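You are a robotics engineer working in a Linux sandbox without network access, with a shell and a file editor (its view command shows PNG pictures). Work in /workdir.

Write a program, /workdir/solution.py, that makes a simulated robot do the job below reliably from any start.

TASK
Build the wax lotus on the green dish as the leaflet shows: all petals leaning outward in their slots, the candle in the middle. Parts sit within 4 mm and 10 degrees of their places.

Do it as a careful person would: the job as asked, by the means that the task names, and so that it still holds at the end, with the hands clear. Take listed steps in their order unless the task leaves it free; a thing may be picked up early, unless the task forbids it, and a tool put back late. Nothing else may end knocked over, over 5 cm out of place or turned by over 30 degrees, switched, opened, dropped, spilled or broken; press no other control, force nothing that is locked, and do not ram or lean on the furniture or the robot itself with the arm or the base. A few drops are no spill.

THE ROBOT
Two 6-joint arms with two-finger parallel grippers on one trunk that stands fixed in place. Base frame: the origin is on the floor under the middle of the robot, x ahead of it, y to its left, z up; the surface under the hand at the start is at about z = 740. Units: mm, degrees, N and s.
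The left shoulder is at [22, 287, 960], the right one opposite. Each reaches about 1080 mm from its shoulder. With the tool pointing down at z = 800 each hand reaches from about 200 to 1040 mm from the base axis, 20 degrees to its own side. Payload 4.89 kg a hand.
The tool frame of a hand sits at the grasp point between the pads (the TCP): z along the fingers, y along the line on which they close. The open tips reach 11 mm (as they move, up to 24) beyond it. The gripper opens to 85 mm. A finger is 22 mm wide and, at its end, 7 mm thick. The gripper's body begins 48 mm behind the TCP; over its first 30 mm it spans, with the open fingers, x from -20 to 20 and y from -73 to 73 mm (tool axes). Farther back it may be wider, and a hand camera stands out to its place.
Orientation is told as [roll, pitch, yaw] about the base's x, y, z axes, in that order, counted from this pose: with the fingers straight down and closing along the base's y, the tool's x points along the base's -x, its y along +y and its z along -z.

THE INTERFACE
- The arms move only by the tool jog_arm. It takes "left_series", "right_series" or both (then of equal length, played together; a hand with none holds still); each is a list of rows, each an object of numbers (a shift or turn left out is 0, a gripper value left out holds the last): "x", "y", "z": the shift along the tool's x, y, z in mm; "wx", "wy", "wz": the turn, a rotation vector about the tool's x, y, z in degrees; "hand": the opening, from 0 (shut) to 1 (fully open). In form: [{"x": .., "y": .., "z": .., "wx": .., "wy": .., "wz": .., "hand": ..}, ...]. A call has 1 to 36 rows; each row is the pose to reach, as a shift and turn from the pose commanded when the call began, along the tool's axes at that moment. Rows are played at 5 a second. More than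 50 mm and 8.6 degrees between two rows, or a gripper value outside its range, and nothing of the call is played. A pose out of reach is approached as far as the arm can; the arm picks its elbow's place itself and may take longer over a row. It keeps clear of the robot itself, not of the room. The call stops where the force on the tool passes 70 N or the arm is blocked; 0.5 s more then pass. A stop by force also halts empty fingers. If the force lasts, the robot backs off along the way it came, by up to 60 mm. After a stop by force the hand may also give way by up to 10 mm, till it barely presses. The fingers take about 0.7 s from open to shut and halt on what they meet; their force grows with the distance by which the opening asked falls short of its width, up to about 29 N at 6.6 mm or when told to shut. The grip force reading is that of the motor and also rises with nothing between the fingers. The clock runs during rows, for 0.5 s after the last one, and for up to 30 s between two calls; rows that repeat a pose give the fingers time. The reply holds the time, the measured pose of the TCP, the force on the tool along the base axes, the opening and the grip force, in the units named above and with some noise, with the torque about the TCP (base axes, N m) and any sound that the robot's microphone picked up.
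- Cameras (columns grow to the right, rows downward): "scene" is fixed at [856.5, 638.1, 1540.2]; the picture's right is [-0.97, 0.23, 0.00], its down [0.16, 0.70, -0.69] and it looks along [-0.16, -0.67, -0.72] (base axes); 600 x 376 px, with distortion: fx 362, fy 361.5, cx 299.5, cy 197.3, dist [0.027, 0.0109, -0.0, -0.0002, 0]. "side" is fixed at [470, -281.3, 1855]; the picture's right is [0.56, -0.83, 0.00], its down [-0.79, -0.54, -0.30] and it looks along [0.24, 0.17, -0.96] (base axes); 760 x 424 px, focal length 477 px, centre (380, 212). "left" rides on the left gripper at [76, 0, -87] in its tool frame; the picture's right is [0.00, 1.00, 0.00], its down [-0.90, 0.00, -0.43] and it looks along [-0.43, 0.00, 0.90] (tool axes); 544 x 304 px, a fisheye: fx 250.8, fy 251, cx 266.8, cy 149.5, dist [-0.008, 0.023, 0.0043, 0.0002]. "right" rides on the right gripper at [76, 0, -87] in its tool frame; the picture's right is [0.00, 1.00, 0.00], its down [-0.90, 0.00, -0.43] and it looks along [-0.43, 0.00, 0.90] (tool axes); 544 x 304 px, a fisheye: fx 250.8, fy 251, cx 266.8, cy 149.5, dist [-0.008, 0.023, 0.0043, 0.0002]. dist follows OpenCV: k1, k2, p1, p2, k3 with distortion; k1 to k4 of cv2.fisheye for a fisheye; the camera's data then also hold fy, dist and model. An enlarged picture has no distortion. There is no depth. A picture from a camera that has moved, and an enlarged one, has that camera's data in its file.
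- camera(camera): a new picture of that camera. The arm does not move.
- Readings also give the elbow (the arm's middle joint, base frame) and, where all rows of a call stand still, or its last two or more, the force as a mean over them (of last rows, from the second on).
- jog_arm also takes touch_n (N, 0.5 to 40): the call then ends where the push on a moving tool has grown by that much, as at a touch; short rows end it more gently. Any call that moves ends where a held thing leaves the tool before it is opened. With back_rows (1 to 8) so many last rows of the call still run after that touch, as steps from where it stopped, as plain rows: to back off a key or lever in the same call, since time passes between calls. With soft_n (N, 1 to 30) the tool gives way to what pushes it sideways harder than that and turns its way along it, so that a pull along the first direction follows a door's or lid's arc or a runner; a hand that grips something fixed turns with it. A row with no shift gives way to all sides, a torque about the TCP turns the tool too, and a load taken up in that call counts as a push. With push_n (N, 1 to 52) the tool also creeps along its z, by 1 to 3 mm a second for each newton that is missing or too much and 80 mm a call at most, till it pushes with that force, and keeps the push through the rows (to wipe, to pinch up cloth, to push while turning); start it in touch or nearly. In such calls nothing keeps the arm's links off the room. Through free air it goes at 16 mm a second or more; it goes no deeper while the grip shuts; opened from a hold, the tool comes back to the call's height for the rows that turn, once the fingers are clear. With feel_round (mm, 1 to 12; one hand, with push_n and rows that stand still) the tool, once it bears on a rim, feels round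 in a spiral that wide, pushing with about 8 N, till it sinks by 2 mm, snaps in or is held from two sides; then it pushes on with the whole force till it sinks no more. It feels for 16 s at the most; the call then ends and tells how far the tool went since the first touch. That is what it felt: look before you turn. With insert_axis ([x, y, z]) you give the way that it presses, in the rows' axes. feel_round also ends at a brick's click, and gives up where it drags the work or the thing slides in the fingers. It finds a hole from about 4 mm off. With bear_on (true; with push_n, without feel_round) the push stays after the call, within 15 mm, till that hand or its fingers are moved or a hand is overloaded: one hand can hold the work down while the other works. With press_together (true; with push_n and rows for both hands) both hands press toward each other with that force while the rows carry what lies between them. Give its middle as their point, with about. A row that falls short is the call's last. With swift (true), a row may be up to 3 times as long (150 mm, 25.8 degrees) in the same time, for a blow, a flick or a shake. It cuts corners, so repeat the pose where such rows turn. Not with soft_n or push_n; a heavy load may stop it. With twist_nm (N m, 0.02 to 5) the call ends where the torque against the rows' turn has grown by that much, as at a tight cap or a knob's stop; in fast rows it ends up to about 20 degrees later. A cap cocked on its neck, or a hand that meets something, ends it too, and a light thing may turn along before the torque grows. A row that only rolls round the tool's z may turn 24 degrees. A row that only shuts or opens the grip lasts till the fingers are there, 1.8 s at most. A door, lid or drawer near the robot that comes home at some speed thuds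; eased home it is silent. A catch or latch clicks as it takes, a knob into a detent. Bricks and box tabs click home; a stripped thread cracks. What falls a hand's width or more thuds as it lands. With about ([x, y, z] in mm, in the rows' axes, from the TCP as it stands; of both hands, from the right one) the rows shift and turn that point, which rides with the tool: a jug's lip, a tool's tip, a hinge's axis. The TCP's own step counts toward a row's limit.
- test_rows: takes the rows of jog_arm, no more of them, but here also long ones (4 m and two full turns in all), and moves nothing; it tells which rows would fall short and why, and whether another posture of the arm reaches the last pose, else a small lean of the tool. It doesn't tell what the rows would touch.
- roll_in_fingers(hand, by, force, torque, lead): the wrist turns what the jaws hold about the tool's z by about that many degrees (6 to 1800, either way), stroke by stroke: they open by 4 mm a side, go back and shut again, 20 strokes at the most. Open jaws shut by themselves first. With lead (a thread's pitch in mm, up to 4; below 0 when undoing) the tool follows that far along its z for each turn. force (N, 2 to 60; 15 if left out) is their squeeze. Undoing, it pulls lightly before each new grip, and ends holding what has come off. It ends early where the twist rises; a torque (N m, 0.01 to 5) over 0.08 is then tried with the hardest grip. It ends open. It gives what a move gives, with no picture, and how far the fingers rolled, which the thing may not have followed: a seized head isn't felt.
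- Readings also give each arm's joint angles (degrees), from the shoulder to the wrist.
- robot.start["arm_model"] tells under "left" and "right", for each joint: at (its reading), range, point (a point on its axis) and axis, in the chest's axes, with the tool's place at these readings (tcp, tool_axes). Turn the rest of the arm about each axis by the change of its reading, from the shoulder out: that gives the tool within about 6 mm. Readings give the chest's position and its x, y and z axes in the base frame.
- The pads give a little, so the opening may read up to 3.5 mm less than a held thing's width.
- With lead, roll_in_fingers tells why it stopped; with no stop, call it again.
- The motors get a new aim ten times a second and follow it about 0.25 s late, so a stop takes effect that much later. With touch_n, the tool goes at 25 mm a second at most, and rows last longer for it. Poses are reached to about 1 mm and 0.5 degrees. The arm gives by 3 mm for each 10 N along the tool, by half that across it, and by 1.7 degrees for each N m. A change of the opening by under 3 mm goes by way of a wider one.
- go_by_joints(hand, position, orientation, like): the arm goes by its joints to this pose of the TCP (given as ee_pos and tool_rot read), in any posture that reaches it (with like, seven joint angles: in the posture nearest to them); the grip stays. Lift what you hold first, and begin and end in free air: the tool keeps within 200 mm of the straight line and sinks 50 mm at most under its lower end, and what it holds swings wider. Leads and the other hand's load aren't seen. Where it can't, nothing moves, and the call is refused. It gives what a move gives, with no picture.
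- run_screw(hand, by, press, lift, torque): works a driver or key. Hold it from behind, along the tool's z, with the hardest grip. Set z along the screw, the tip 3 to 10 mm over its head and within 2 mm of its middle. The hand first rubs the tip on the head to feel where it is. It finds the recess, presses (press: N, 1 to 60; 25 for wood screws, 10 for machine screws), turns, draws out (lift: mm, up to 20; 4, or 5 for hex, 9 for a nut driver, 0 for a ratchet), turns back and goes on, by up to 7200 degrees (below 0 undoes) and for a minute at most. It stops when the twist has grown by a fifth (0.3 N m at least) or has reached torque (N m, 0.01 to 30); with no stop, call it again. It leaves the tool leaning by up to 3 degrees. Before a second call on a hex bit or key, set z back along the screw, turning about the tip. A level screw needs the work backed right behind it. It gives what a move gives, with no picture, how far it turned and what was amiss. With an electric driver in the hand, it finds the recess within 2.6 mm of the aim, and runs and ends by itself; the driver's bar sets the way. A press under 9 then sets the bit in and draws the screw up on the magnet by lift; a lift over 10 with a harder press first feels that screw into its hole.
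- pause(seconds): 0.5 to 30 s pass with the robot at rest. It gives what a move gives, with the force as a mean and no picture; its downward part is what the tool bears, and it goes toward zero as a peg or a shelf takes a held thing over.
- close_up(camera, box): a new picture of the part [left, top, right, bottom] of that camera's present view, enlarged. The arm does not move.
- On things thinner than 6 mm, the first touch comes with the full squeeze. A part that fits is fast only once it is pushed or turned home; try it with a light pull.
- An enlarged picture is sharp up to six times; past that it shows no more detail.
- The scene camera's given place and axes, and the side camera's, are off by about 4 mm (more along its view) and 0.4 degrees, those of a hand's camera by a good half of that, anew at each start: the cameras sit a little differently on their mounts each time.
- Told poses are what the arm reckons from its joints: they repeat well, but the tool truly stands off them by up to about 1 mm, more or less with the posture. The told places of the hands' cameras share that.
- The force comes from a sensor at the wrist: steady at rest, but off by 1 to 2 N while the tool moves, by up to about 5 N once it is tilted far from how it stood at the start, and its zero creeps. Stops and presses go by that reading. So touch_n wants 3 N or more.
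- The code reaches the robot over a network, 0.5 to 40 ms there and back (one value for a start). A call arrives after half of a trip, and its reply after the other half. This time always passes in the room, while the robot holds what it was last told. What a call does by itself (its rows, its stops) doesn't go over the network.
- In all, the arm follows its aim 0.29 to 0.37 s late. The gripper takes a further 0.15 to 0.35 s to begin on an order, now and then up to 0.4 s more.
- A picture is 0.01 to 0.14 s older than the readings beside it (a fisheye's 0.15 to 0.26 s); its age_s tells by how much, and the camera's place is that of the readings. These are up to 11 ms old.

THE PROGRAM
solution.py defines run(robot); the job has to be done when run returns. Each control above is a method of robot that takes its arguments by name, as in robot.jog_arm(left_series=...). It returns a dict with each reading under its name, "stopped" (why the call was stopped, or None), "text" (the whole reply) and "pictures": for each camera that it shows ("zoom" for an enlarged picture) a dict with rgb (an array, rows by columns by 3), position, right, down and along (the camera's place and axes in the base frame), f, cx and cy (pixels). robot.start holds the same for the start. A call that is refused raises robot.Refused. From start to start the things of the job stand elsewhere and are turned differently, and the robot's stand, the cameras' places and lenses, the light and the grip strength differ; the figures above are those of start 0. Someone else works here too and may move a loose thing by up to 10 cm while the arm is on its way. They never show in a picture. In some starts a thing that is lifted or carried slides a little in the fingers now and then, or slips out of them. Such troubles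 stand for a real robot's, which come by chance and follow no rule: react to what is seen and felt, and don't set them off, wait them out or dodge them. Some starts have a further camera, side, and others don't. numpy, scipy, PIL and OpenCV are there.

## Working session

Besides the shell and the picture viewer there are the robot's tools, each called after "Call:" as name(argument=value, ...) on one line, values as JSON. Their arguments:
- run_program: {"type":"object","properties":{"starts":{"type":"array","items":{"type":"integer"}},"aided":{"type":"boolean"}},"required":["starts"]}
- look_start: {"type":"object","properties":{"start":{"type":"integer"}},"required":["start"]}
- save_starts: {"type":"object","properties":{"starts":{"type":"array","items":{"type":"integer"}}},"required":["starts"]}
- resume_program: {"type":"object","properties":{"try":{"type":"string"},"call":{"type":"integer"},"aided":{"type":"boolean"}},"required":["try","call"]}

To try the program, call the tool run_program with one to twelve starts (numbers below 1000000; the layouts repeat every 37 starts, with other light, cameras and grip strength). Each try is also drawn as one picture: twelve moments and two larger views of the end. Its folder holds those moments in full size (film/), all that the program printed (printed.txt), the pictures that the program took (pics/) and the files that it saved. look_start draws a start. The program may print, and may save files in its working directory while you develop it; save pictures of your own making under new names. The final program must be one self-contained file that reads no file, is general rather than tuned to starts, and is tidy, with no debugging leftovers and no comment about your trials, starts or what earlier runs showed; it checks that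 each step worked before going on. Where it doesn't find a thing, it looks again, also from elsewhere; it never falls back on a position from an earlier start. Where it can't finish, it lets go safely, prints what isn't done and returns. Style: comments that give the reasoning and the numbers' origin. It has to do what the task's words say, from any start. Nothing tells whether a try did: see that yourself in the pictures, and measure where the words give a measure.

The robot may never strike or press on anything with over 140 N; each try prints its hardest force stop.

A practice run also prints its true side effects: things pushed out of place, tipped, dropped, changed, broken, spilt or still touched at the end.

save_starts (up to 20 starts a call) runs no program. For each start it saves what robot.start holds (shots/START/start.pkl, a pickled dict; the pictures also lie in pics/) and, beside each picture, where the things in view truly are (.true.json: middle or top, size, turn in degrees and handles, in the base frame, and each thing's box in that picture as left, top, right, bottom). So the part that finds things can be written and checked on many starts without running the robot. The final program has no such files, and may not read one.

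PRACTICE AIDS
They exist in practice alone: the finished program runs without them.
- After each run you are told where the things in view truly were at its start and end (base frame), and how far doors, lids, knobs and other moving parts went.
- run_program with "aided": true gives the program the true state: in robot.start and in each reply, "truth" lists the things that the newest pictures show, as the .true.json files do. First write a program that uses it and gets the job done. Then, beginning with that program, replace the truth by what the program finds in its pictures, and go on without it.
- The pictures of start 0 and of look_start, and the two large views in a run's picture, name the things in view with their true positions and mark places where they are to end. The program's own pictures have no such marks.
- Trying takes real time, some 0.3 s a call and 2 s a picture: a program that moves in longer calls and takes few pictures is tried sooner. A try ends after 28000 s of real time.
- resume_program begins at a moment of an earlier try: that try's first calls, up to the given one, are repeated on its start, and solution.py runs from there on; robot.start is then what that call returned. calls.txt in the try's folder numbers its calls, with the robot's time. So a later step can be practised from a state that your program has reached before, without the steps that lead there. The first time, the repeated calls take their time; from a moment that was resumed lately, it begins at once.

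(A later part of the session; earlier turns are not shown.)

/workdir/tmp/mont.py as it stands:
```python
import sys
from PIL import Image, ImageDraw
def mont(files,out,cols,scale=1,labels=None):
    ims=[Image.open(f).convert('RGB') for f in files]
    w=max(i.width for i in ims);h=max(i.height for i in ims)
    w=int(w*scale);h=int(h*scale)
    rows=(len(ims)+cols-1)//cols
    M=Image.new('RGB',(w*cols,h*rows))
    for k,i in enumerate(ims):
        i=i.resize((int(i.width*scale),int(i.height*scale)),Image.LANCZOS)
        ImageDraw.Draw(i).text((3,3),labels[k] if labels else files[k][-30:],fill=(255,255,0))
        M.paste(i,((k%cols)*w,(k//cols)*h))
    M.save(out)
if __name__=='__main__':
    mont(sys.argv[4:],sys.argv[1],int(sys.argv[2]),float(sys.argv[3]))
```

```bash
cd /workdir; mkdir -p src; cat > src/base.py <<'E'
import math, pickle
import numpy as np
import cv2
from scipy.spatial.transform import Rotation as Rot

R0 = np.diag([-1.0, 1.0, -1.0])
def rpy_to_R(rpy):
    return Rot.from_euler('xyz', rpy, degrees=True).as_matrix() @ R0
def R_to_rpy(R):
    return Rot.from_matrix(R @ R0).as_euler('xyz', degrees=True)

class Arm:
    def __init__(s, robot, side):
        s.robot, s.side = robot, side
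        s.take(robot.start); s.p, s.R = s.mp.copy(), s.mR.copy()
    def take(s, r):
        s.last = r
        s.mp = np.array(r[s.side + '_ee_pos'], float)
        s.mR = rpy_to_R(r[s.side + '_tool_rot'])
    def rows(s, p, R, hand=None, step=45., astep=8., hold=0):
        d = s.R.T @ (np.array(p, float) - s.p)
        w = Rot.from_matrix(s.R.T @ R).as_rotvec(degrees=True)
        n = max(1, math.ceil(np.linalg.norm(d) / step), math.ceil(np.linalg.norm(w) / astep))
        out = []
        for k in list(range(1, n + 1)) + [n] * hold:
            row = dict(zip(('x', 'y', 'z', 'wx', 'wy', 'wz'), map(float, np.r_[d, w] * k / n)))
            if hand is not None: row['hand'] = hand
            out.append(row)
        return out
    def move(s, p, R=None, hand=None, step=45., astep=8., hold=0, **kw):
        R = s.R if R is None else R
        r = s.robot.jog_arm(**{s.side + '_series': s.rows(p, R, hand, step, astep, hold)}, **kw)
        s.take(r)
        if r['stopped']:
            print('stopped', r['stopped']); s.p, s.R = s.mp.copy(), s.mR.copy()
        else:
            s.p, s.R = np.array(p, float), R
        return r
E
cat > src/ex1.py <<'E'
def run(robot):
    L, Rr = Arm(robot, 'left'), Arm(robot, 'right')
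    out = {}
    def keep(n, r):
        out[n] = r
    r = L.move([600, 300, 1050]); print(r['text']); print(r.keys(), r['pictures'].keys())
    r = Rr.move([740, -70, 950]); print(r['text'])
    keep('a', robot.camera(camera='right'))
    r = robot.close_up(camera='side', box=[350, 0, 560, 200]); keep('b', r); print(r['text']); print({k: v if k != 'rgb' else v.shape for k, v in r['pictures']['zoom'].items()})
    r = robot.close_up(camera='right', box=[180, 60, 360, 240]); keep('c', r); print({k: v if k != 'rgb' else v.shape for k, v in r['pictures']['zoom'].items()})
    Rr.move([700, -70, 950], rpy_to_R([0, -40, 0]))
    keep('d', robot.camera(camera='right'))
    keep('e', robot.close_up(camera='right', box=[140, 60, 400, 260]))
    Rr.move([760, -70, 830], rpy_to_R([0, 0, 0]))
    keep('f', robot.camera(camera='right'))
    keep('g', robot.close_up(camera='right', box=[140, 30, 400, 260]))
    pickle.dump(out, open('ex1.pkl', 'wb'))
E
cat src/base.py src/ex1.py > solution.py
```

```text
(no output)
```

Call:
run_program(starts=[0], aided=true)

```text
start 0: the program ran to its end; ended at 9 s after 11 calls; force stops 0; side effects: none; picture: runs/003_start0/film.png
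truly, at the start (base frame, mm): large red petal middle [700.0, 175.0, 777.0], turned -90.0 degrees; large red petal middle [501.0, 49.0, 742.0], turned -85.0 degrees; large red petal middle [594.0, 17.0, 742.0], turned 68.0 degrees; large red petal middle [764.0, 331.0, 742.0], turned 116.0 degrees; large red petal middle [819.0, 77.0, 748.0], turned 28.0 degrees; large red petal middle [1039.0, 269.0, 742.0], turned -84.0 degrees; large red petal middle [910.0, 220.0, 748.0], turned 107.0 degrees; large red petal middle [674.0, 266.0, 748.0], turned -121.0 degrees; medium pink petal middle [1028.0, -411.0, 742.0], turned -136.0 degrees; medium pink petal middle [617.0, -505.0, 742.0], turned 83.0 degrees; medium pink petal middle [831.0, -540.0, 742.0], turned 52.0 degrees; medium pink petal middle [587.0, -114.0, 742.0], turned 144.0 degrees; medium pink petal middle [550.0, -317.0, 742.0], turned 98.0 degrees; medium pink petal middle [705.0, -484.0, 742.0], turned 29.0 degrees; small white petal middle [637.0, -238.0, 743.0], turned 122.0 degrees; small white petal middle [794.0, -295.0, 749.0], turned 69.0 degrees
truly, at the end (base frame, mm): large red petal middle [700.0, 175.0, 777.0], turned -90.0 degrees; large red petal middle [501.0, 49.0, 742.0], turned -85.0 degrees; large red petal middle [594.0, 17.0, 742.0], turned 68.0 degrees; large red petal middle [764.0, 331.0, 742.0], turned 116.0 degrees; large red petal middle [819.0, 77.0, 748.0], turned 28.0 degrees; large red petal middle [1039.0, 269.0, 742.0], turned -84.0 degrees; large red petal middle [910.0, 220.0, 748.0], turned 107.0 degrees; large red petal middle [674.0, 266.0, 748.0], turned -121.0 degrees; medium pink petal middle [1028.0, -411.0, 742.0], turned -136.0 degrees; medium pink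 petal middle [617.0, -505.0, 742.0], turned 83.0 degrees; medium pink petal middle [831.0, -540.0, 742.0], turned 52.0 degrees; medium pink petal middle [587.0, -114.0, 742.0], turned 144.0 degrees; medium pink petal middle [550.0, -317.0, 742.0], turned 98.0 degrees; medium pink petal middle [705.0, -484.0, 742.0], turned 29.0 degrees; small white petal middle [637.0, -238.0, 743.0], turned 122.0 degrees; small white petal middle [794.0, -295.0, 749.0], turned 69.0 degrees
t: 1.7
left_ee_pos: [599.7, 300.3, 1050.5]
left_tool_rot: [-0.2, -0.1, 0.0]
left_ft_force: [-0.1, 0.7, 0.2]
left_ft_torque: [-0.1, -0.04, 0.01]
left_width: 85.3
left_gripper_force: 0.1
left_joint angles: [-1.6, 7.3, 0.0, 95.8, 103.2, 89.8, -1.6]
left_elbow: [113.9, 415.0, 1382.0]
right_ee_pos: [491.6, -334.0, 1089.2]
right_tool_rot: [0.0, 0.0, 0.0]
right_ft_force: [0.1, -0.7, -0.2]
right_ft_torque: [0.11, -0.03, -0.01]
right_width: 85.3
right_gripper_force: 0.1
right_joint angles: [-6.4, -9.5, 0.0, 106.5, 97.1, 90.0, -6.4]
right_elbow: [-9.1, -404.9, 1379.0]
left joints allow a turn about the tool's z of: [170.0, -170.0]
chest position: [-0.1, 0.0, 959.9]
chest axes: [[1.0, 0.0001, 0.0], [-0.0001, 1.0, 0.0], [0.0, 0.0, 1.0]]
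dict_keys(['stopped', 'text', 't', 'left_ee_pos', 'left_tool_rot', 'left_ft_force', 'left_ft_torque', 'left_width', 'left_gripper_force', 'left_joint angles', 'left_elbow', 'right_ee_pos', 'right_tool_rot', 'right_ft_force', 'right_ft_torque', 'right_width', 'right_gripper_force', 'right_joint angles', 'right_elbow', "left joints allow a turn about the tool's z of", 'chest position', 'chest axes', 'truth', 'pictures']) dict_keys([])
t: 5.0
left_ee_pos: [600.1, 300.0, 1050.3]
left_tool_rot: [0.0, 0.0, 0.0]
left_ft_force: [-0.3, 1.0, 0.6]
left_ft_torque: [-0.15, -0.06, 0.01]
left_width: 85.3
left_gripper_force: 0.0
left_joint angles: [-1.5, 7.4, 0.0, 95.7, 103.2, 90.0, -1.5]
left_elbow: [115.1, 413.9, 1380.9]
right_ee_pos: [740.6, -70.1, 950.9]
right_tool_rot: [0.0, 0.0, 0.0]
right_ft_force: [0.1, -0.4, -0.7]
right_ft_torque: [0.06, -0.03, 0.0]
right_width: 85.3
right_gripper_force: 0.1
right_joint angles: [17.1, 39.9, 0.0, 63.8, 103.8, 90.0, 17.1]
right_elbow: [319.1, -333.2, 1286.0]
right joints allow a turn about the tool's z of: [150.0, -190.0]
chest position: [-0.1, 0.0, 959.9]
chest axes: [[1.0, 0.0, 0.0], [0.0, 1.0, 0.0], [0.0, 0.0, 1.0]]
2.12 times; it has an f, cx and cy of its own
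{'position': array([ 470. , -281.3, 1855. ]), 'right': array([ 0.5643, -0.8256,  0.    ]), 'down': array([-0.7887, -0.5391, -0.2956]), 'along': array([ 0.244 ,  0.1668, -0.9553]), 'f': 1012.0, 'cx': 221.0, 'cy': 449.4, 'age_s': 0.086, 'rgb': (424, 760, 3)}
{'position': array([ 663.1,  -70.3, 1036.9]), 'right': array([0.0011, 1.    , 0.0013]), 'down': array([ 0.9021, -0.0016,  0.4315]), 'along': array([ 4.315e-01,  6.000e-04, -9.021e-01]), 'f': 689.5, 'cx': 261.2, 'cy': 270.1, 'age_s': 0.166, 'rgb': (544, 544, 3)}
```

```bash
cd /workdir; ls runs/003_start0 runs/003_start0/pics; cat runs/003_start0/calls.txt; python3 tmp/mont.py tmp/m1.png 3 1 runs/003_start0/pics/0*[1-9]_*.png runs/003_start0/pics/010*.png 2>/dev/null || python3 tmp/mont.py tmp/m1.png 3 1 $(ls runs/003_start0/pics/*.png | grep -v /000)
```

```text
runs/003_start0:
calls.txt
ex1.pkl
film
film.png
pics
printed.txt
solution.py

runs/003_start0/pics:
000_left.json
000_left.png
000_right.json
000_right.png
000_scene.json
000_scene.png
000_side.json
000_side.png
003_right.json
003_right.png
004_zoom.json
004_zoom.png
006_zoom.json
006_zoom.png
008_right.json
008_right.png
009_zoom.json
009_zoom.png
011_right.json
011_right.png
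012_zoom.json
012_zoom.png
1 1.7 s jog_arm
2 5.0 s jog_arm
3 5.0 s camera
4 5.0 s close_up
5 5.1 s close_up
6 7.6 s jog_arm
7 7.6 s camera
8 7.7 s close_up
9 9.3 s jog_arm
10 9.3 s camera
11 9.4 s close_up
```

View /workdir/tmp/m1.png

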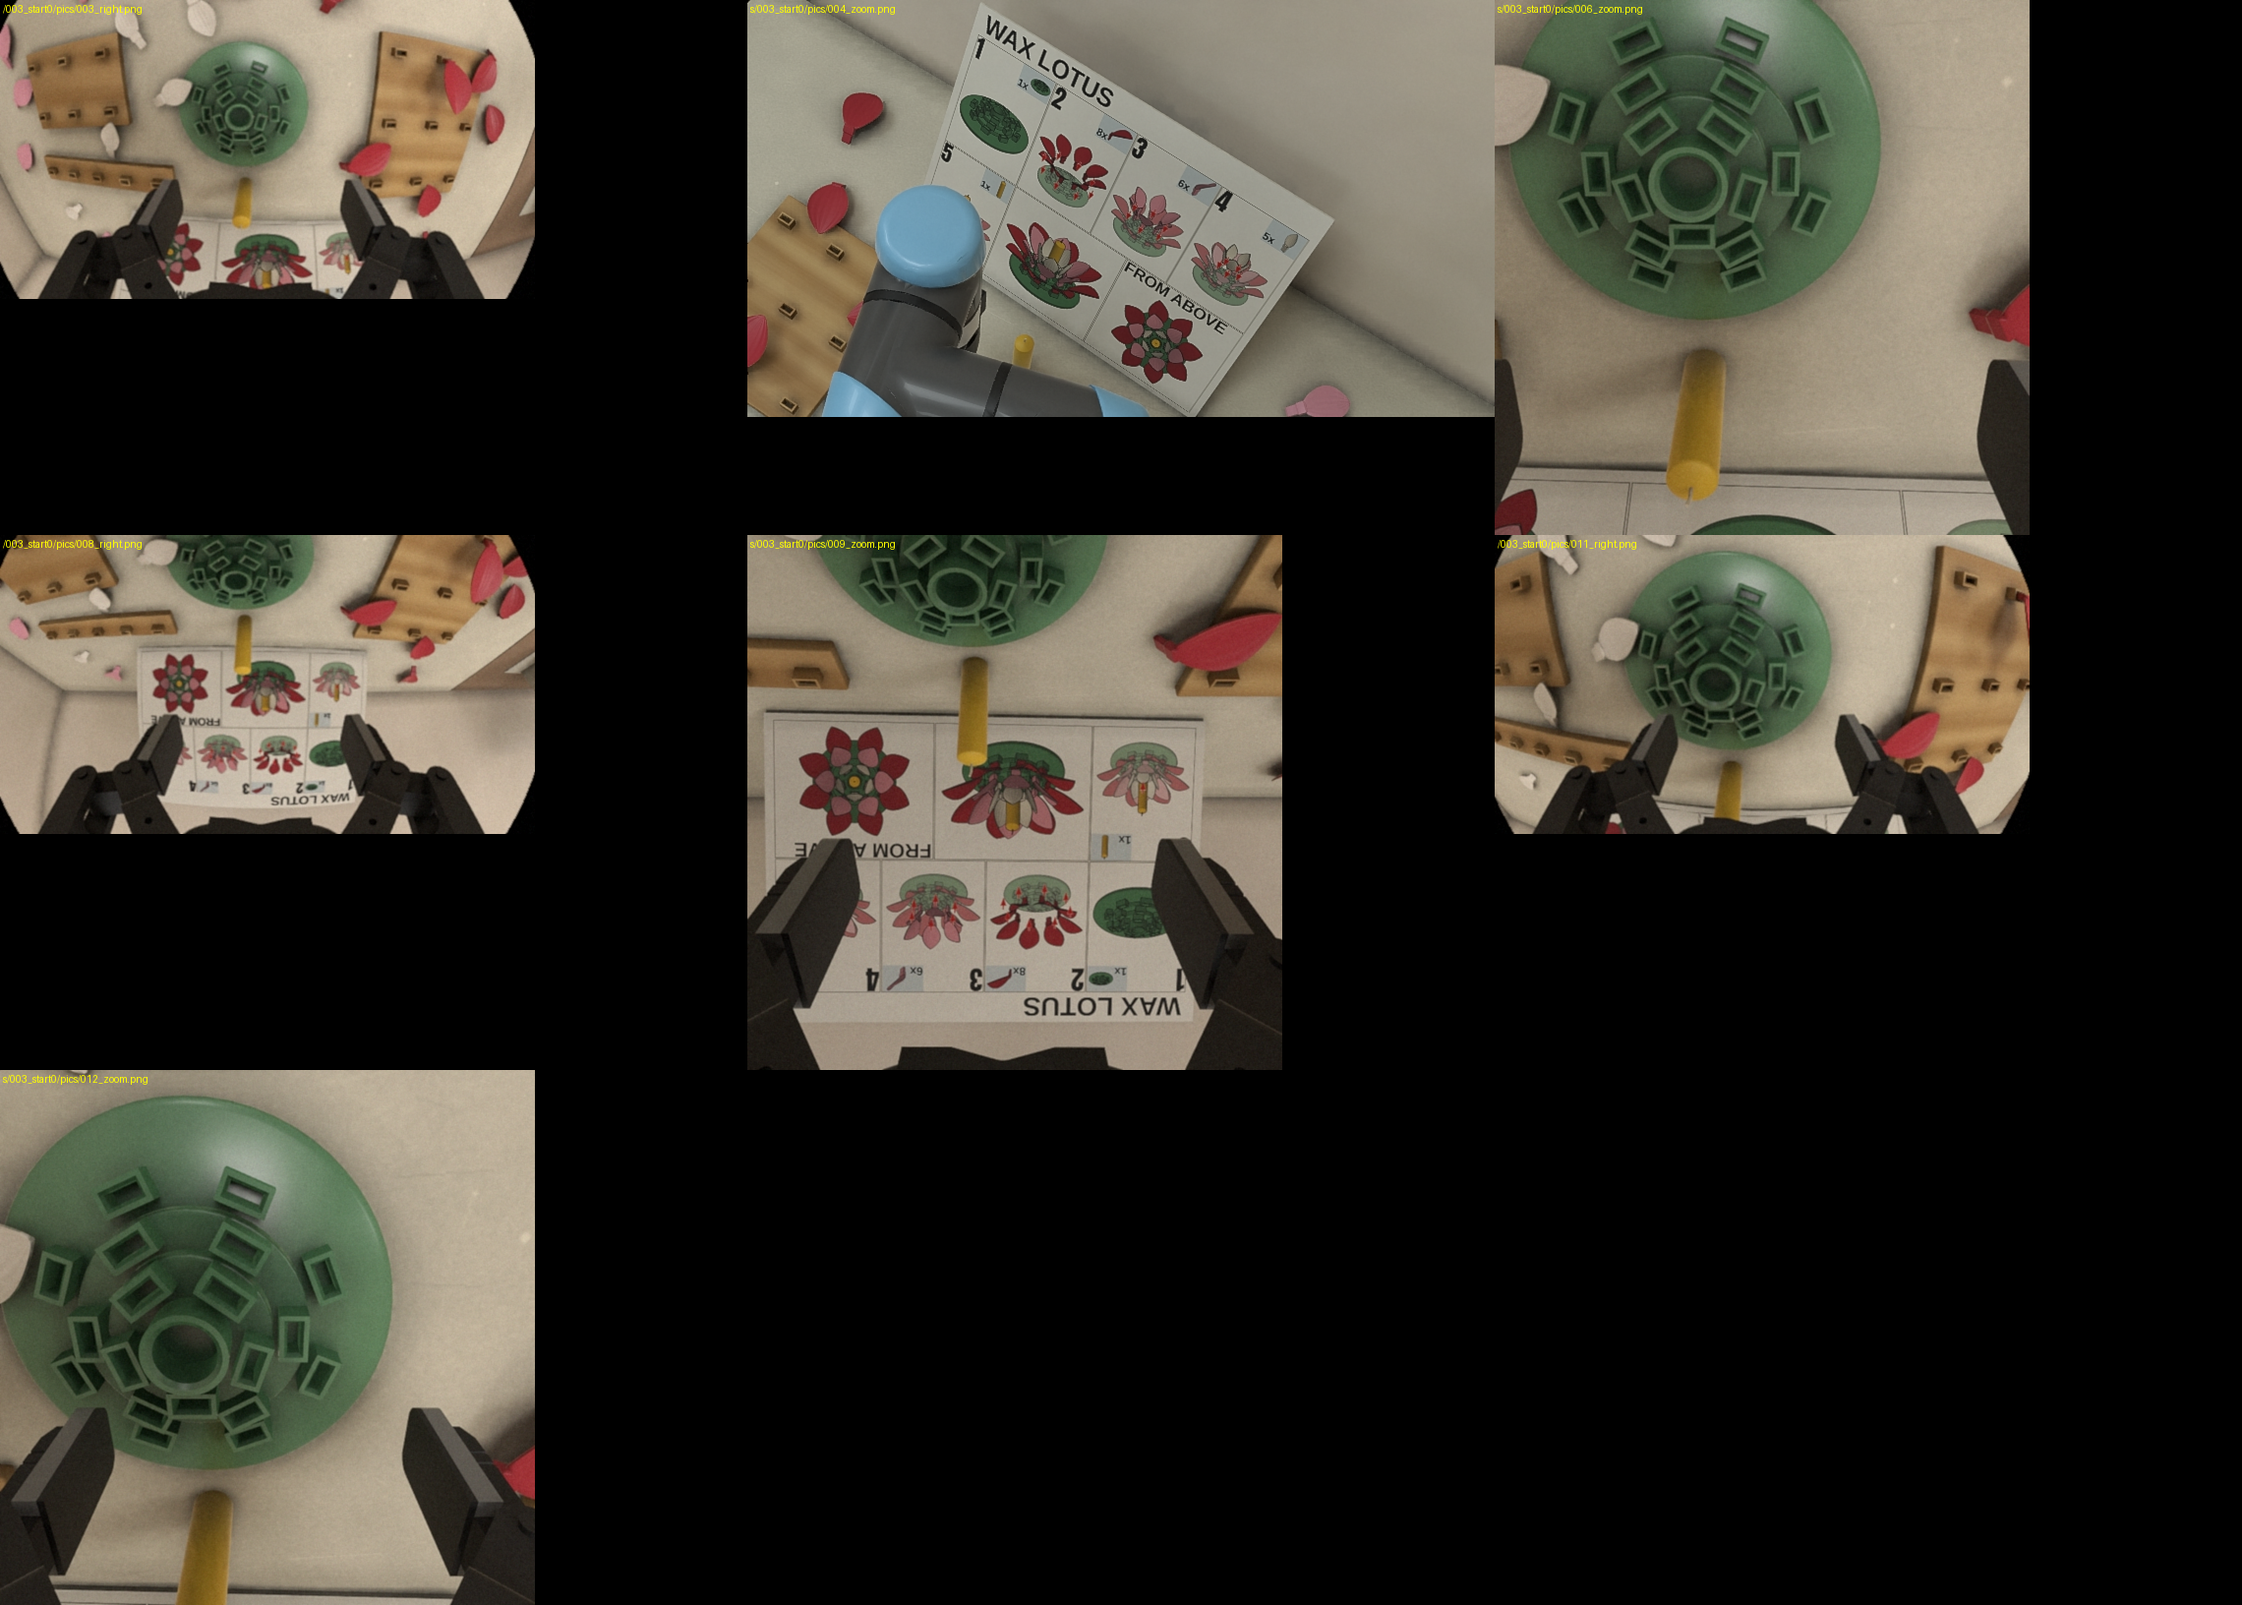

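```bash
cd /workdir; cat >> src/base.py <<'E'

CAM_P = np.array([76., 0, -87])
CAM_R = np.array([[0, 1., 0], [-0.9023, 0, -0.4312], [-0.4312, 0, 0.9023]]).T   # columns right, down, along in tool axes
def unit(v):
    v = np.array(v, float); return v / np.linalg.norm(v)
def rotx(a): return Rot.from_euler('x', a, degrees=True).as_matrix()
def roty(a): return Rot.from_euler('y', a, degrees=True).as_matrix()
def rotz(a): return Rot.from_euler('z', a, degrees=True).as_matrix()
def fish_px(cam, Pc):
    Pc = np.atleast_2d(Pc)
    r = np.hypot(Pc[:, 0], Pc[:, 1]) + 1e-9
    th = np.arctan2(r, Pc[:, 2]); k = cam['dist']
    td = th * (1 + k[0] * th**2 + k[1] * th**4 + k[2] * th**6 + k[3] * th**8)
    return np.c_[cam['cx'] + cam['f'] * td * Pc[:, 0] / r, cam['cy'] + cam['fy'] * td * Pc[:, 1] / r]
def zoom_at(robot, arm, P, rad):
    cam = robot.start['pictures'][arm.side]
    Pc = CAM_R.T @ (arm.mR.T @ (np.array(P) - arm.mp) - CAM_P)
    u, v = fish_px(cam, Pc)[0]; h = cam['f'] * rad / np.linalg.norm(Pc)
    box = [int(max(0, u - h)), int(max(0, v - h)), int(min(543, u + h)), int(min(303, v + h))]
    r = robot.close_up(camera=arm.side, box=box)
    return r['pictures']['zoom']
def view_pose(P, yaw, pitch, dist, off=0.):
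    """tool pose with the camera looking at P, off degrees above the picture centre"""
    R = rotz(yaw) @ roty(pitch) @ R0
    d = R @ CAM_R @ np.array([0, -math.sin(math.radians(off)), math.cos(math.radians(off))])
    return np.array(P) - d * dist - R @ CAM_P, R
E
cat > src/ex2.py <<'E'
def run(robot):
    L, Rr = Arm(robot, 'left'), Arm(robot, 'right')
    out = {}
    def views(arm, name, P, yaws, rad):
        for yaw, pitch, dist, off in yaws:
            p, R = view_pose(P, yaw, pitch, dist, off)
            arm.move([p[0], p[1], max(p[2], 880)], R, hold=0)
            arm.move(p, R, hold=3)
            z = zoom_at(robot, arm, P, rad)
            out[name, yaw, pitch] = (z, arm.mp, arm.mR)
            print(name, yaw, pitch, p.round(), np.linalg.norm(arm.mp - p).round(1))
            arm.move([p[0], p[1], max(p[2], 880)], R, hold=0)
    V = lambda a: [(a, 25, 190, 0), (a, -35, 190, 0), (a + 45, -35, 190, 0), (a + 90, -35, 190, 0), (a + 90, 25, 190, 0), (a - 45, -35, 190, 0), (a - 90, -35, 190, 0)]
    Rr.move([450, -450, 1050])
    views(L, 'red', [594, 17, 750], V(-22), 55)
    L.move([550, 300, 1050], R0)
    views(Rr, 'pink', [550, -317, 750], V(8), 55)
    views(Rr, 'white', [637, -238, 745], V(32), 45)
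    views(Rr, 'dish', [755, -90, 755], [(0, 25, 200, 0), (0, -10, 200, 0), (0, -35, 220, 0), (45, -35, 220, 0), (90, 25, 200, 0), (-90, 25, 200, 0), (-45, -35, 220, 0)], 85)
    pickle.dump(out, open('ex2.pkl', 'wb'))
E
cat src/base.py src/ex2.py > solution.py
```

```text
(no output)
```

Call:
run_program(starts=[0], aided=true)

```text
start 0: the program ran to its end; ended at 148 s after 114 calls; force stops 0; side effects: none; picture: runs/004_start0/film.png
truly, at the start (base frame, mm): large red petal middle [700.0, 175.0, 777.0], turned -90.0 degrees; large red petal middle [501.0, 49.0, 742.0], turned -85.0 degrees; large red petal middle [594.0, 17.0, 742.0], turned 68.0 degrees; large red petal middle [764.0, 331.0, 742.0], turned 116.0 degrees; large red petal middle [819.0, 77.0, 748.0], turned 28.0 degrees; large red petal middle [1039.0, 269.0, 742.0], turned -84.0 degrees; large red petal middle [910.0, 220.0, 748.0], turned 107.0 degrees; large red petal middle [674.0, 266.0, 748.0], turned -121.0 degrees; medium pink petal middle [1028.0, -411.0, 742.0], turned -136.0 degrees; medium pink petal middle [617.0, -505.0, 742.0], turned 83.0 degrees; medium pink petal middle [831.0, -540.0, 742.0], turned 52.0 degrees; medium pink petal middle [587.0, -114.0, 742.0], turned 144.0 degrees; medium pink petal middle [550.0, -317.0, 742.0], turned 98.0 degrees; medium pink petal middle [705.0, -484.0, 742.0], turned 29.0 degrees; small white petal middle [637.0, -238.0, 743.0], turned 122.0 degrees; small white petal middle [794.0, -295.0, 749.0], turned 69.0 degrees
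truly, at the end (base frame, mm): large red petal middle [700.0, 175.0, 777.0], turned -90.0 degrees; large red petal middle [501.0, 49.0, 742.0], turned -85.0 degrees; large red petal middle [594.0, 17.0, 742.0], turned 68.0 degrees; large red petal middle [764.0, 331.0, 742.0], turned 116.0 degrees; large red petal middle [819.0, 77.0, 748.0], turned 28.0 degrees; large red petal middle [1039.0, 269.0, 742.0], turned -84.0 degrees; large red petal middle [910.0, 220.0, 748.0], turned 107.0 degrees; large red petal middle [674.0, 266.0, 748.0], turned -121.0 degrees; medium pink petal middle [1028.0, -411.0, 742.0], turned -136.0 degrees; medium pink petal middle [617.0, -505.0, 742.0], turned 83.0 degrees; medium pink petal middle [831.0, -540.0, 742.0], turned 52.0 degrees; medium pink petal middle [587.0, -114.0, 742.0], turned 144.0 degrees; medium pink petal middle [550.0, -317.0, 742.0], turned 98.0 degrees; medium pink petal middle [705.0, -484.0, 742.0], turned 29.0 degrees; small white petal middle [637.0, -238.0, 743.0], turned 122.0 degrees; small white petal middle [794.0, -295.0, 749.0], turned 69.0 degrees
red -22 25 [622.   6. 829.] 0.3
red -22 -35 [545.  37. 816.] 0.9
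red 23 -35 [545.  -4. 816.] 0.4
red 68 -35 [574. -32. 816.] 0.5
red 68 25 [605.  45. 829.] 0.5
red -67 -35 [573.  66. 816.] 0.4
red -112 -35 [614.  66. 816.] 0.2
pink 8 25 [ 580. -313.  829.] 0.5
pink 8 -35 [ 497. -324.  816.] 0.3
pink 53 -35 [ 518. -360.  816.] 0.5
pink 98 -35 [ 557. -370.  816.] 0.3
pink 98 25 [ 546. -287.  829.] 0.2
pink -37 -35 [ 507. -285.  816.] 0.7
pink -82 -35 [ 543. -264.  816.] 0.5
white 32 25 [ 663. -222.  824.] 0.6
white 32 -35 [ 592. -266.  811.] 0.4
white 77 -35 [ 625. -290.  811.] 0.6
white 122 -35 [ 665. -283.  811.] 0.4
white 122 25 [ 621. -212.  824.] 0.4
white -13 -35 [ 585. -226.  811.] 0.6
white -58 -35 [ 609. -193.  811.] 0.5
dish 0 25 [785. -90. 844.] 0.4
dish 0 -10 [729. -90. 845.] 0.4
dish 0 -35 [676. -90. 836.] 0.5
dish 45 -35 [ 699. -146.  836.] 0.6
dish 90 25 [755. -60. 844.] 0.4
dish -90 25 [ 755. -120.  844.] 0.3
dish -45 -35 [699. -34. 836.] 0.4
```

```bash
cd /workdir; cat > tmp/u.py <<'E'
import numpy as np, cv2, pickle
def grid(ims, cols, out, size=None, labels=None):
    if size: ims=[cv2.resize(i,(size,int(size*i.shape[0]/i.shape[1])),interpolation=cv2.INTER_AREA if i.shape[1]>size else cv2.INTER_CUBIC) for i in ims]
    h=max(i.shape[0] for i in ims); w=max(i.shape[1] for i in ims)
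    M=np.zeros((h*((len(ims)+cols-1)//cols),w*cols,3),np.uint8)
    for k,i in enumerate(ims):
        y,x=(k//cols)*h,(k%cols)*w
        if i.ndim==2: i=np.dstack([i]*3)
        M[y:y+i.shape[0],x:x+i.shape[1]]=i
        if labels: cv2.putText(M,str(labels[k]),(x+3,y+14),0,0.45,(0,0,255),1)
    cv2.imwrite(out,M[...,::-1])
E
python3 -c "
import sys; sys.path.insert(0,'tmp')
from u import *
d=pickle.load(open('runs/004_start0/ex2.pkl','rb'))
for n in ['red','pink','white','dish']:
    ks=[k for k in d if k[0]==n]
    grid([d[k][0]['rgb'] for k in ks],4,f'tmp/{n}.png',size=420,labels=ks)
"
```

```text
(no output)
```

View /workdir/tmp/red.png

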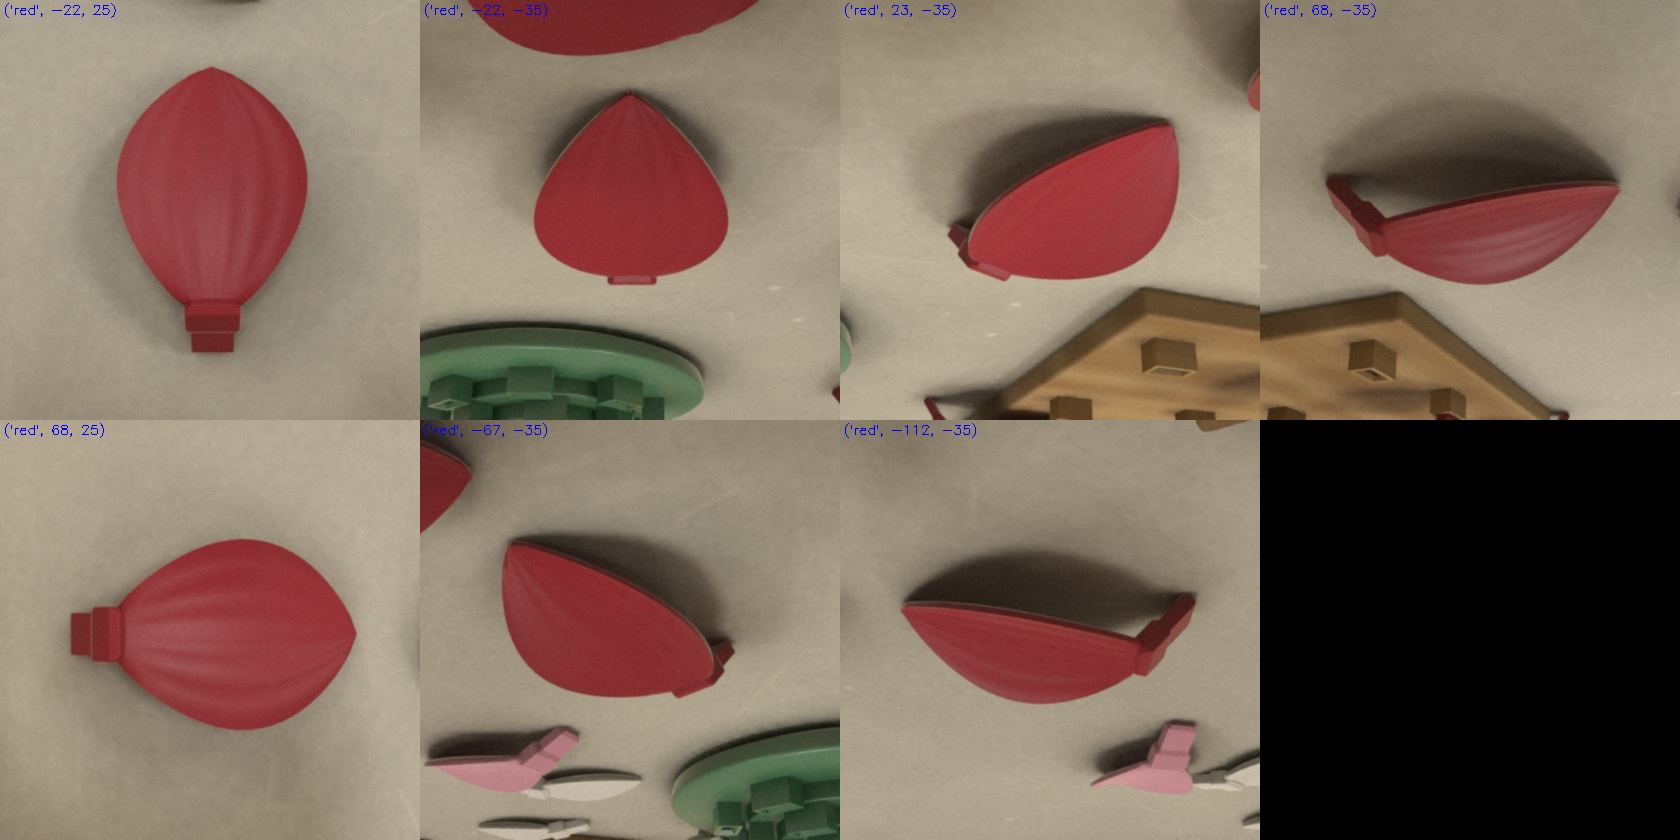

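View /workdir/tmp/pink.png

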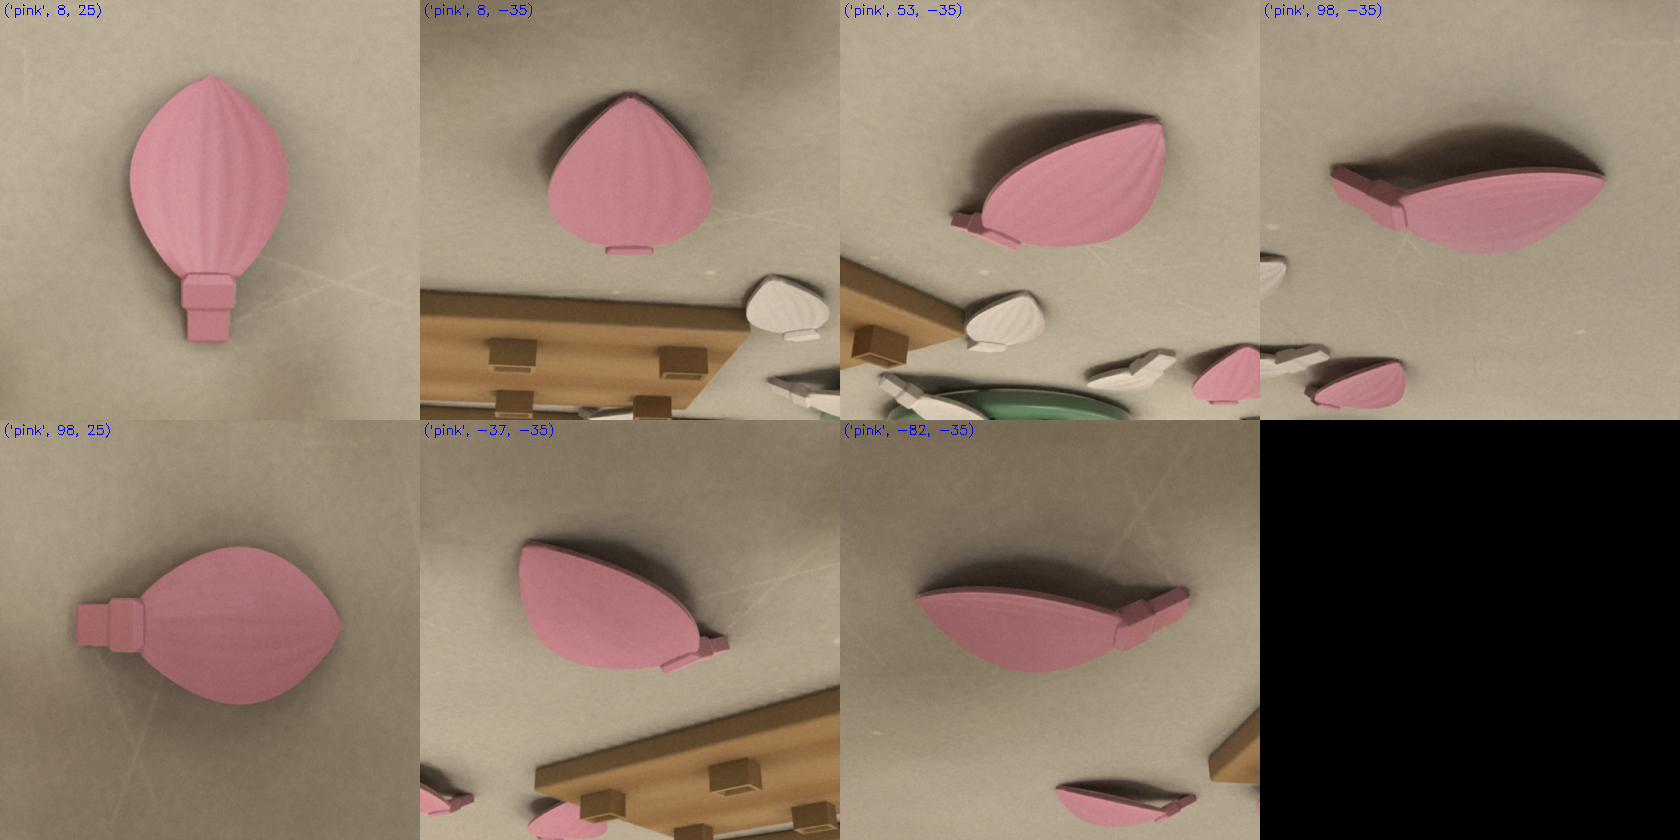

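View /workdir/tmp/white.png

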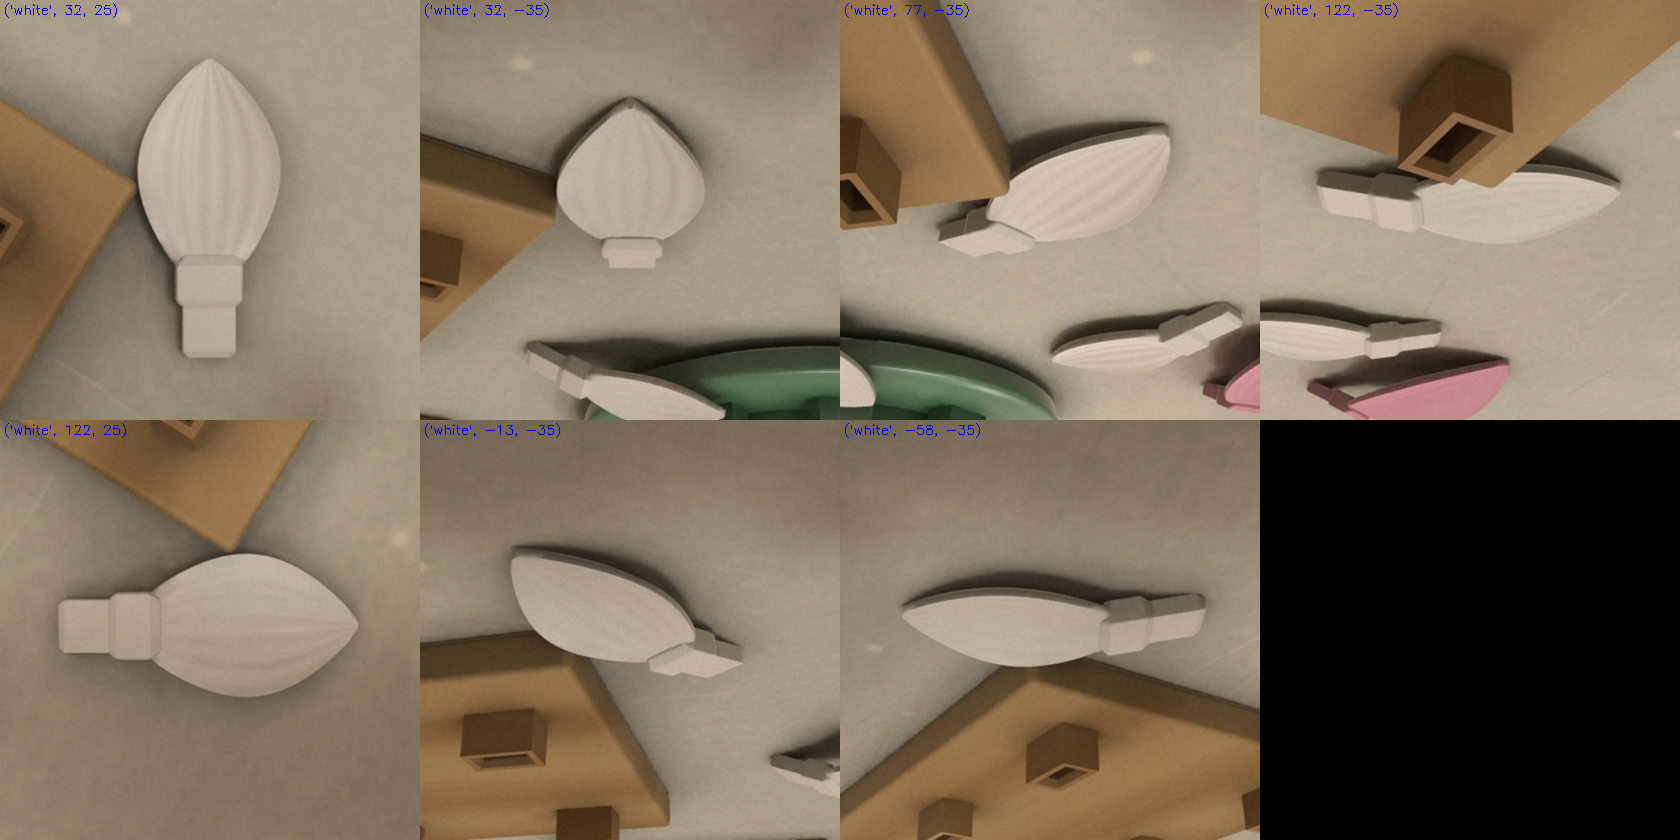

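View /workdir/tmp/dish.png

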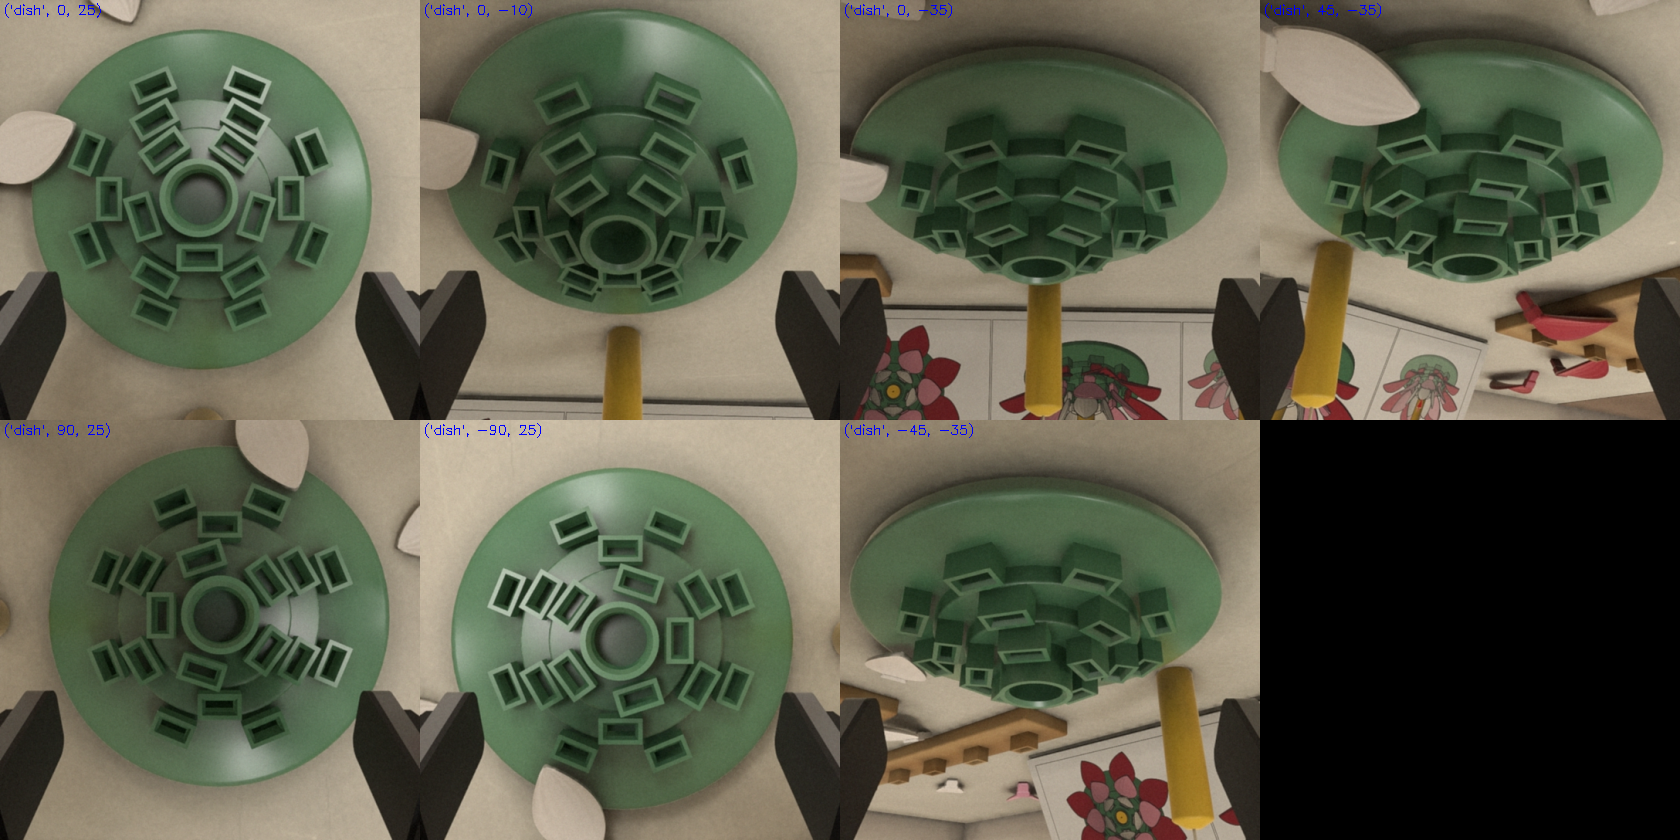

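```bash
cd /workdir; cat > tmp/dishfit.py <<'E'
import sys; sys.path[:0]=['tmp','src']
from u import *; from base import *
from scipy.optimize import least_squares
from scipy.ndimage import map_coordinates, gaussian_filter
d=pickle.load(open('runs/004_start0/ex2.pkl','rb'))
V=[d[k][0] for k in d if k[0]=='dish']
def proj(v,P,m):
    R=np.c_[v['right'],v['down'],v['along']]
    Pc=(P-v['position'])@R
    Pc=(Pc-m[:3])@Rot.from_rotvec(m[3:6],degrees=True).as_matrix()
    return Pc[:,:2]/Pc[:,2:]*v['f']+[v['cx'],v['cy']]
names='x y yaw r0 r1 r2 h0 h1 h2 a b ai bi ro ri hs p1 p2'.split()
x0=np.array([755,-90,0,50,35,22,758,764,770,8.8,5,6.6,3,14.5,10.5,776,30,0]+[0]*6,float)
def model(x):
    P=[];T=[];sg=[]
    for k,(n,ph) in enumerate([(8,22.5),(6,x[16]),(5,x[17])]):
        for i in range(n):
            R=rotz(x[2]+ph+360*i/n)
            for (a,b,s) in [(x[9],x[10],1),(x[11],x[12],-1)]:
                for sx in (1,-1):
                    for t in np.linspace(-.7,.7,4):
                        P.append(R@[x[3+k]+sx*b,t*a,x[6+k]]);T.append(R@[s*sx,0,0]);sg.append(s)
                    for t in np.linspace(-.5,.5,2):
                        P.append(R@[x[3+k]+t*b,sx*a,x[6+k]]);T.append(R@[0,s*sx,0]);sg.append(s)
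    for r,s in [(x[13],1),(x[14],-1)]:
        for a in np.arange(0,360,10):
            R=rotz(a);P.append(R@[r,0,x[15]]);T.append(R@[s,0,0]);sg.append(s)
    return np.array(P)+[x[0],x[1],0],np.array(T),np.array(sg)
G=[gaussian_filter(v['rgb'][...,1].astype(float),0.8) for v in V]
x=x0.copy()
for it,rng in enumerate([8,6,5,4,3,3,2,2]):
    P,N,sg=model(x);obs=[]
    for vi,(v,g) in enumerate(zip(V,G)):
        if it<2 and vi in (2,3,6): obs.append(None);continue
        p=proj(v,P,x[-6:]);t=proj(v,P+np.cross(N,[0,0,1])*.1,x[-6:])-p;o=proj(v,P+N*.1,x[-6:])-p
        n=np.c_[t[:,1],-t[:,0]];n/=np.linalg.norm(n,axis=1)[:,None];n*=np.sign((n*o).sum(1))[:,None]
        s=np.arange(-rng-1,rng+1.01,.25)
        q=p[:,None]+n[:,None]*s[None,:,None]
        I=map_coordinates(g,[q[...,1],q[...,0]],order=1)
        gr=-(I[:,8:]-I[:,:-8]);j=gr.argmax(1);w=gr.max(1)
        ok=(w>5)&(j>0)&(j<gr.shape[1]-1)
        obs.append((ok,(p+n*s[4:-4][j][:,None])[ok],n[ok]))
    def res(x):
        P=model(x)[0]
        return np.concatenate([((proj(v,P[o[0]],x[-6:])-o[1])*o[2]).sum(1) for v,o in zip(V,obs) if o]+[x[-6:]*[.1,.1,.1,1,1,1],(x-x0)[:-6]*(3 if it<2 else .01)*np.r_[0,0,0,np.ones(15)]])
    r=least_squares(res,x,loss='cauchy',f_scale=.6,max_nfev=8);x=r.x
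    print(it,len(r.fun),np.median(abs(r.fun)).round(2),x[-6:].round(2))
print({n:round(float(a),2) for n,a in zip(names,x)})
np.save('tmp/dishx.npy',x)
ims=[]
for v in V[:4]:
    im=cv2.resize(v['rgb'],None,fx=1.5,fy=1.5,interpolation=cv2.INTER_CUBIC)
    for p in (proj(v,model(x)[0],x[-6:])+.5)*1.5-.5: cv2.circle(im,tuple(np.round(p).astype(int)),1,(255,0,0),-1)
    ims.append(im[100:700,100:720])
grid(ims[1:3],2,'tmp/o.png')
E
python3 tmp/dishfit.py
```

```text
0 1109 3.5 [ 2.16 -1.83  1.77 -0.41 -0.72 -0.05]
1 949 2.5 [ 1.93 -2.6   0.61 -0.57 -0.67 -0.5 ]
2 1410 2.03 [ 2.97 -2.83  3.74 -0.59 -1.01 -0.19]
3 1202 1.42 [ 3.75 -3.86  0.89 -0.85 -1.26 -0.19]
4 954 1.0 [ 4.13 -4.3  -1.79 -0.93 -1.37 -0.19]
5 977 1.07 [ 4.67 -4.71 -4.87 -1.01 -1.52 -0.07]
6 755 0.72 [ 4.56 -4.76 -5.85 -1.02 -1.48 -0.12]
7 746 0.71 [ 4.53 -4.8  -5.39 -1.04 -1.49 -0.17]
{'x': 754.31, 'y': -89.78, 'yaw': 0.48, 'r0': 51.51, 'r1': 36.54, 'r2': 21.6, 'h0': 758.0, 'h1': 761.72, 'h2': 769.83, 'a': 9.4, 'b': 4.51, 'ai': 7.3, 'bi': 2.61, 'ro': 14.72, 'ri': 12.12, 'hs': 776.33, 'p1': 31.99, 'p2': -3.5}
```

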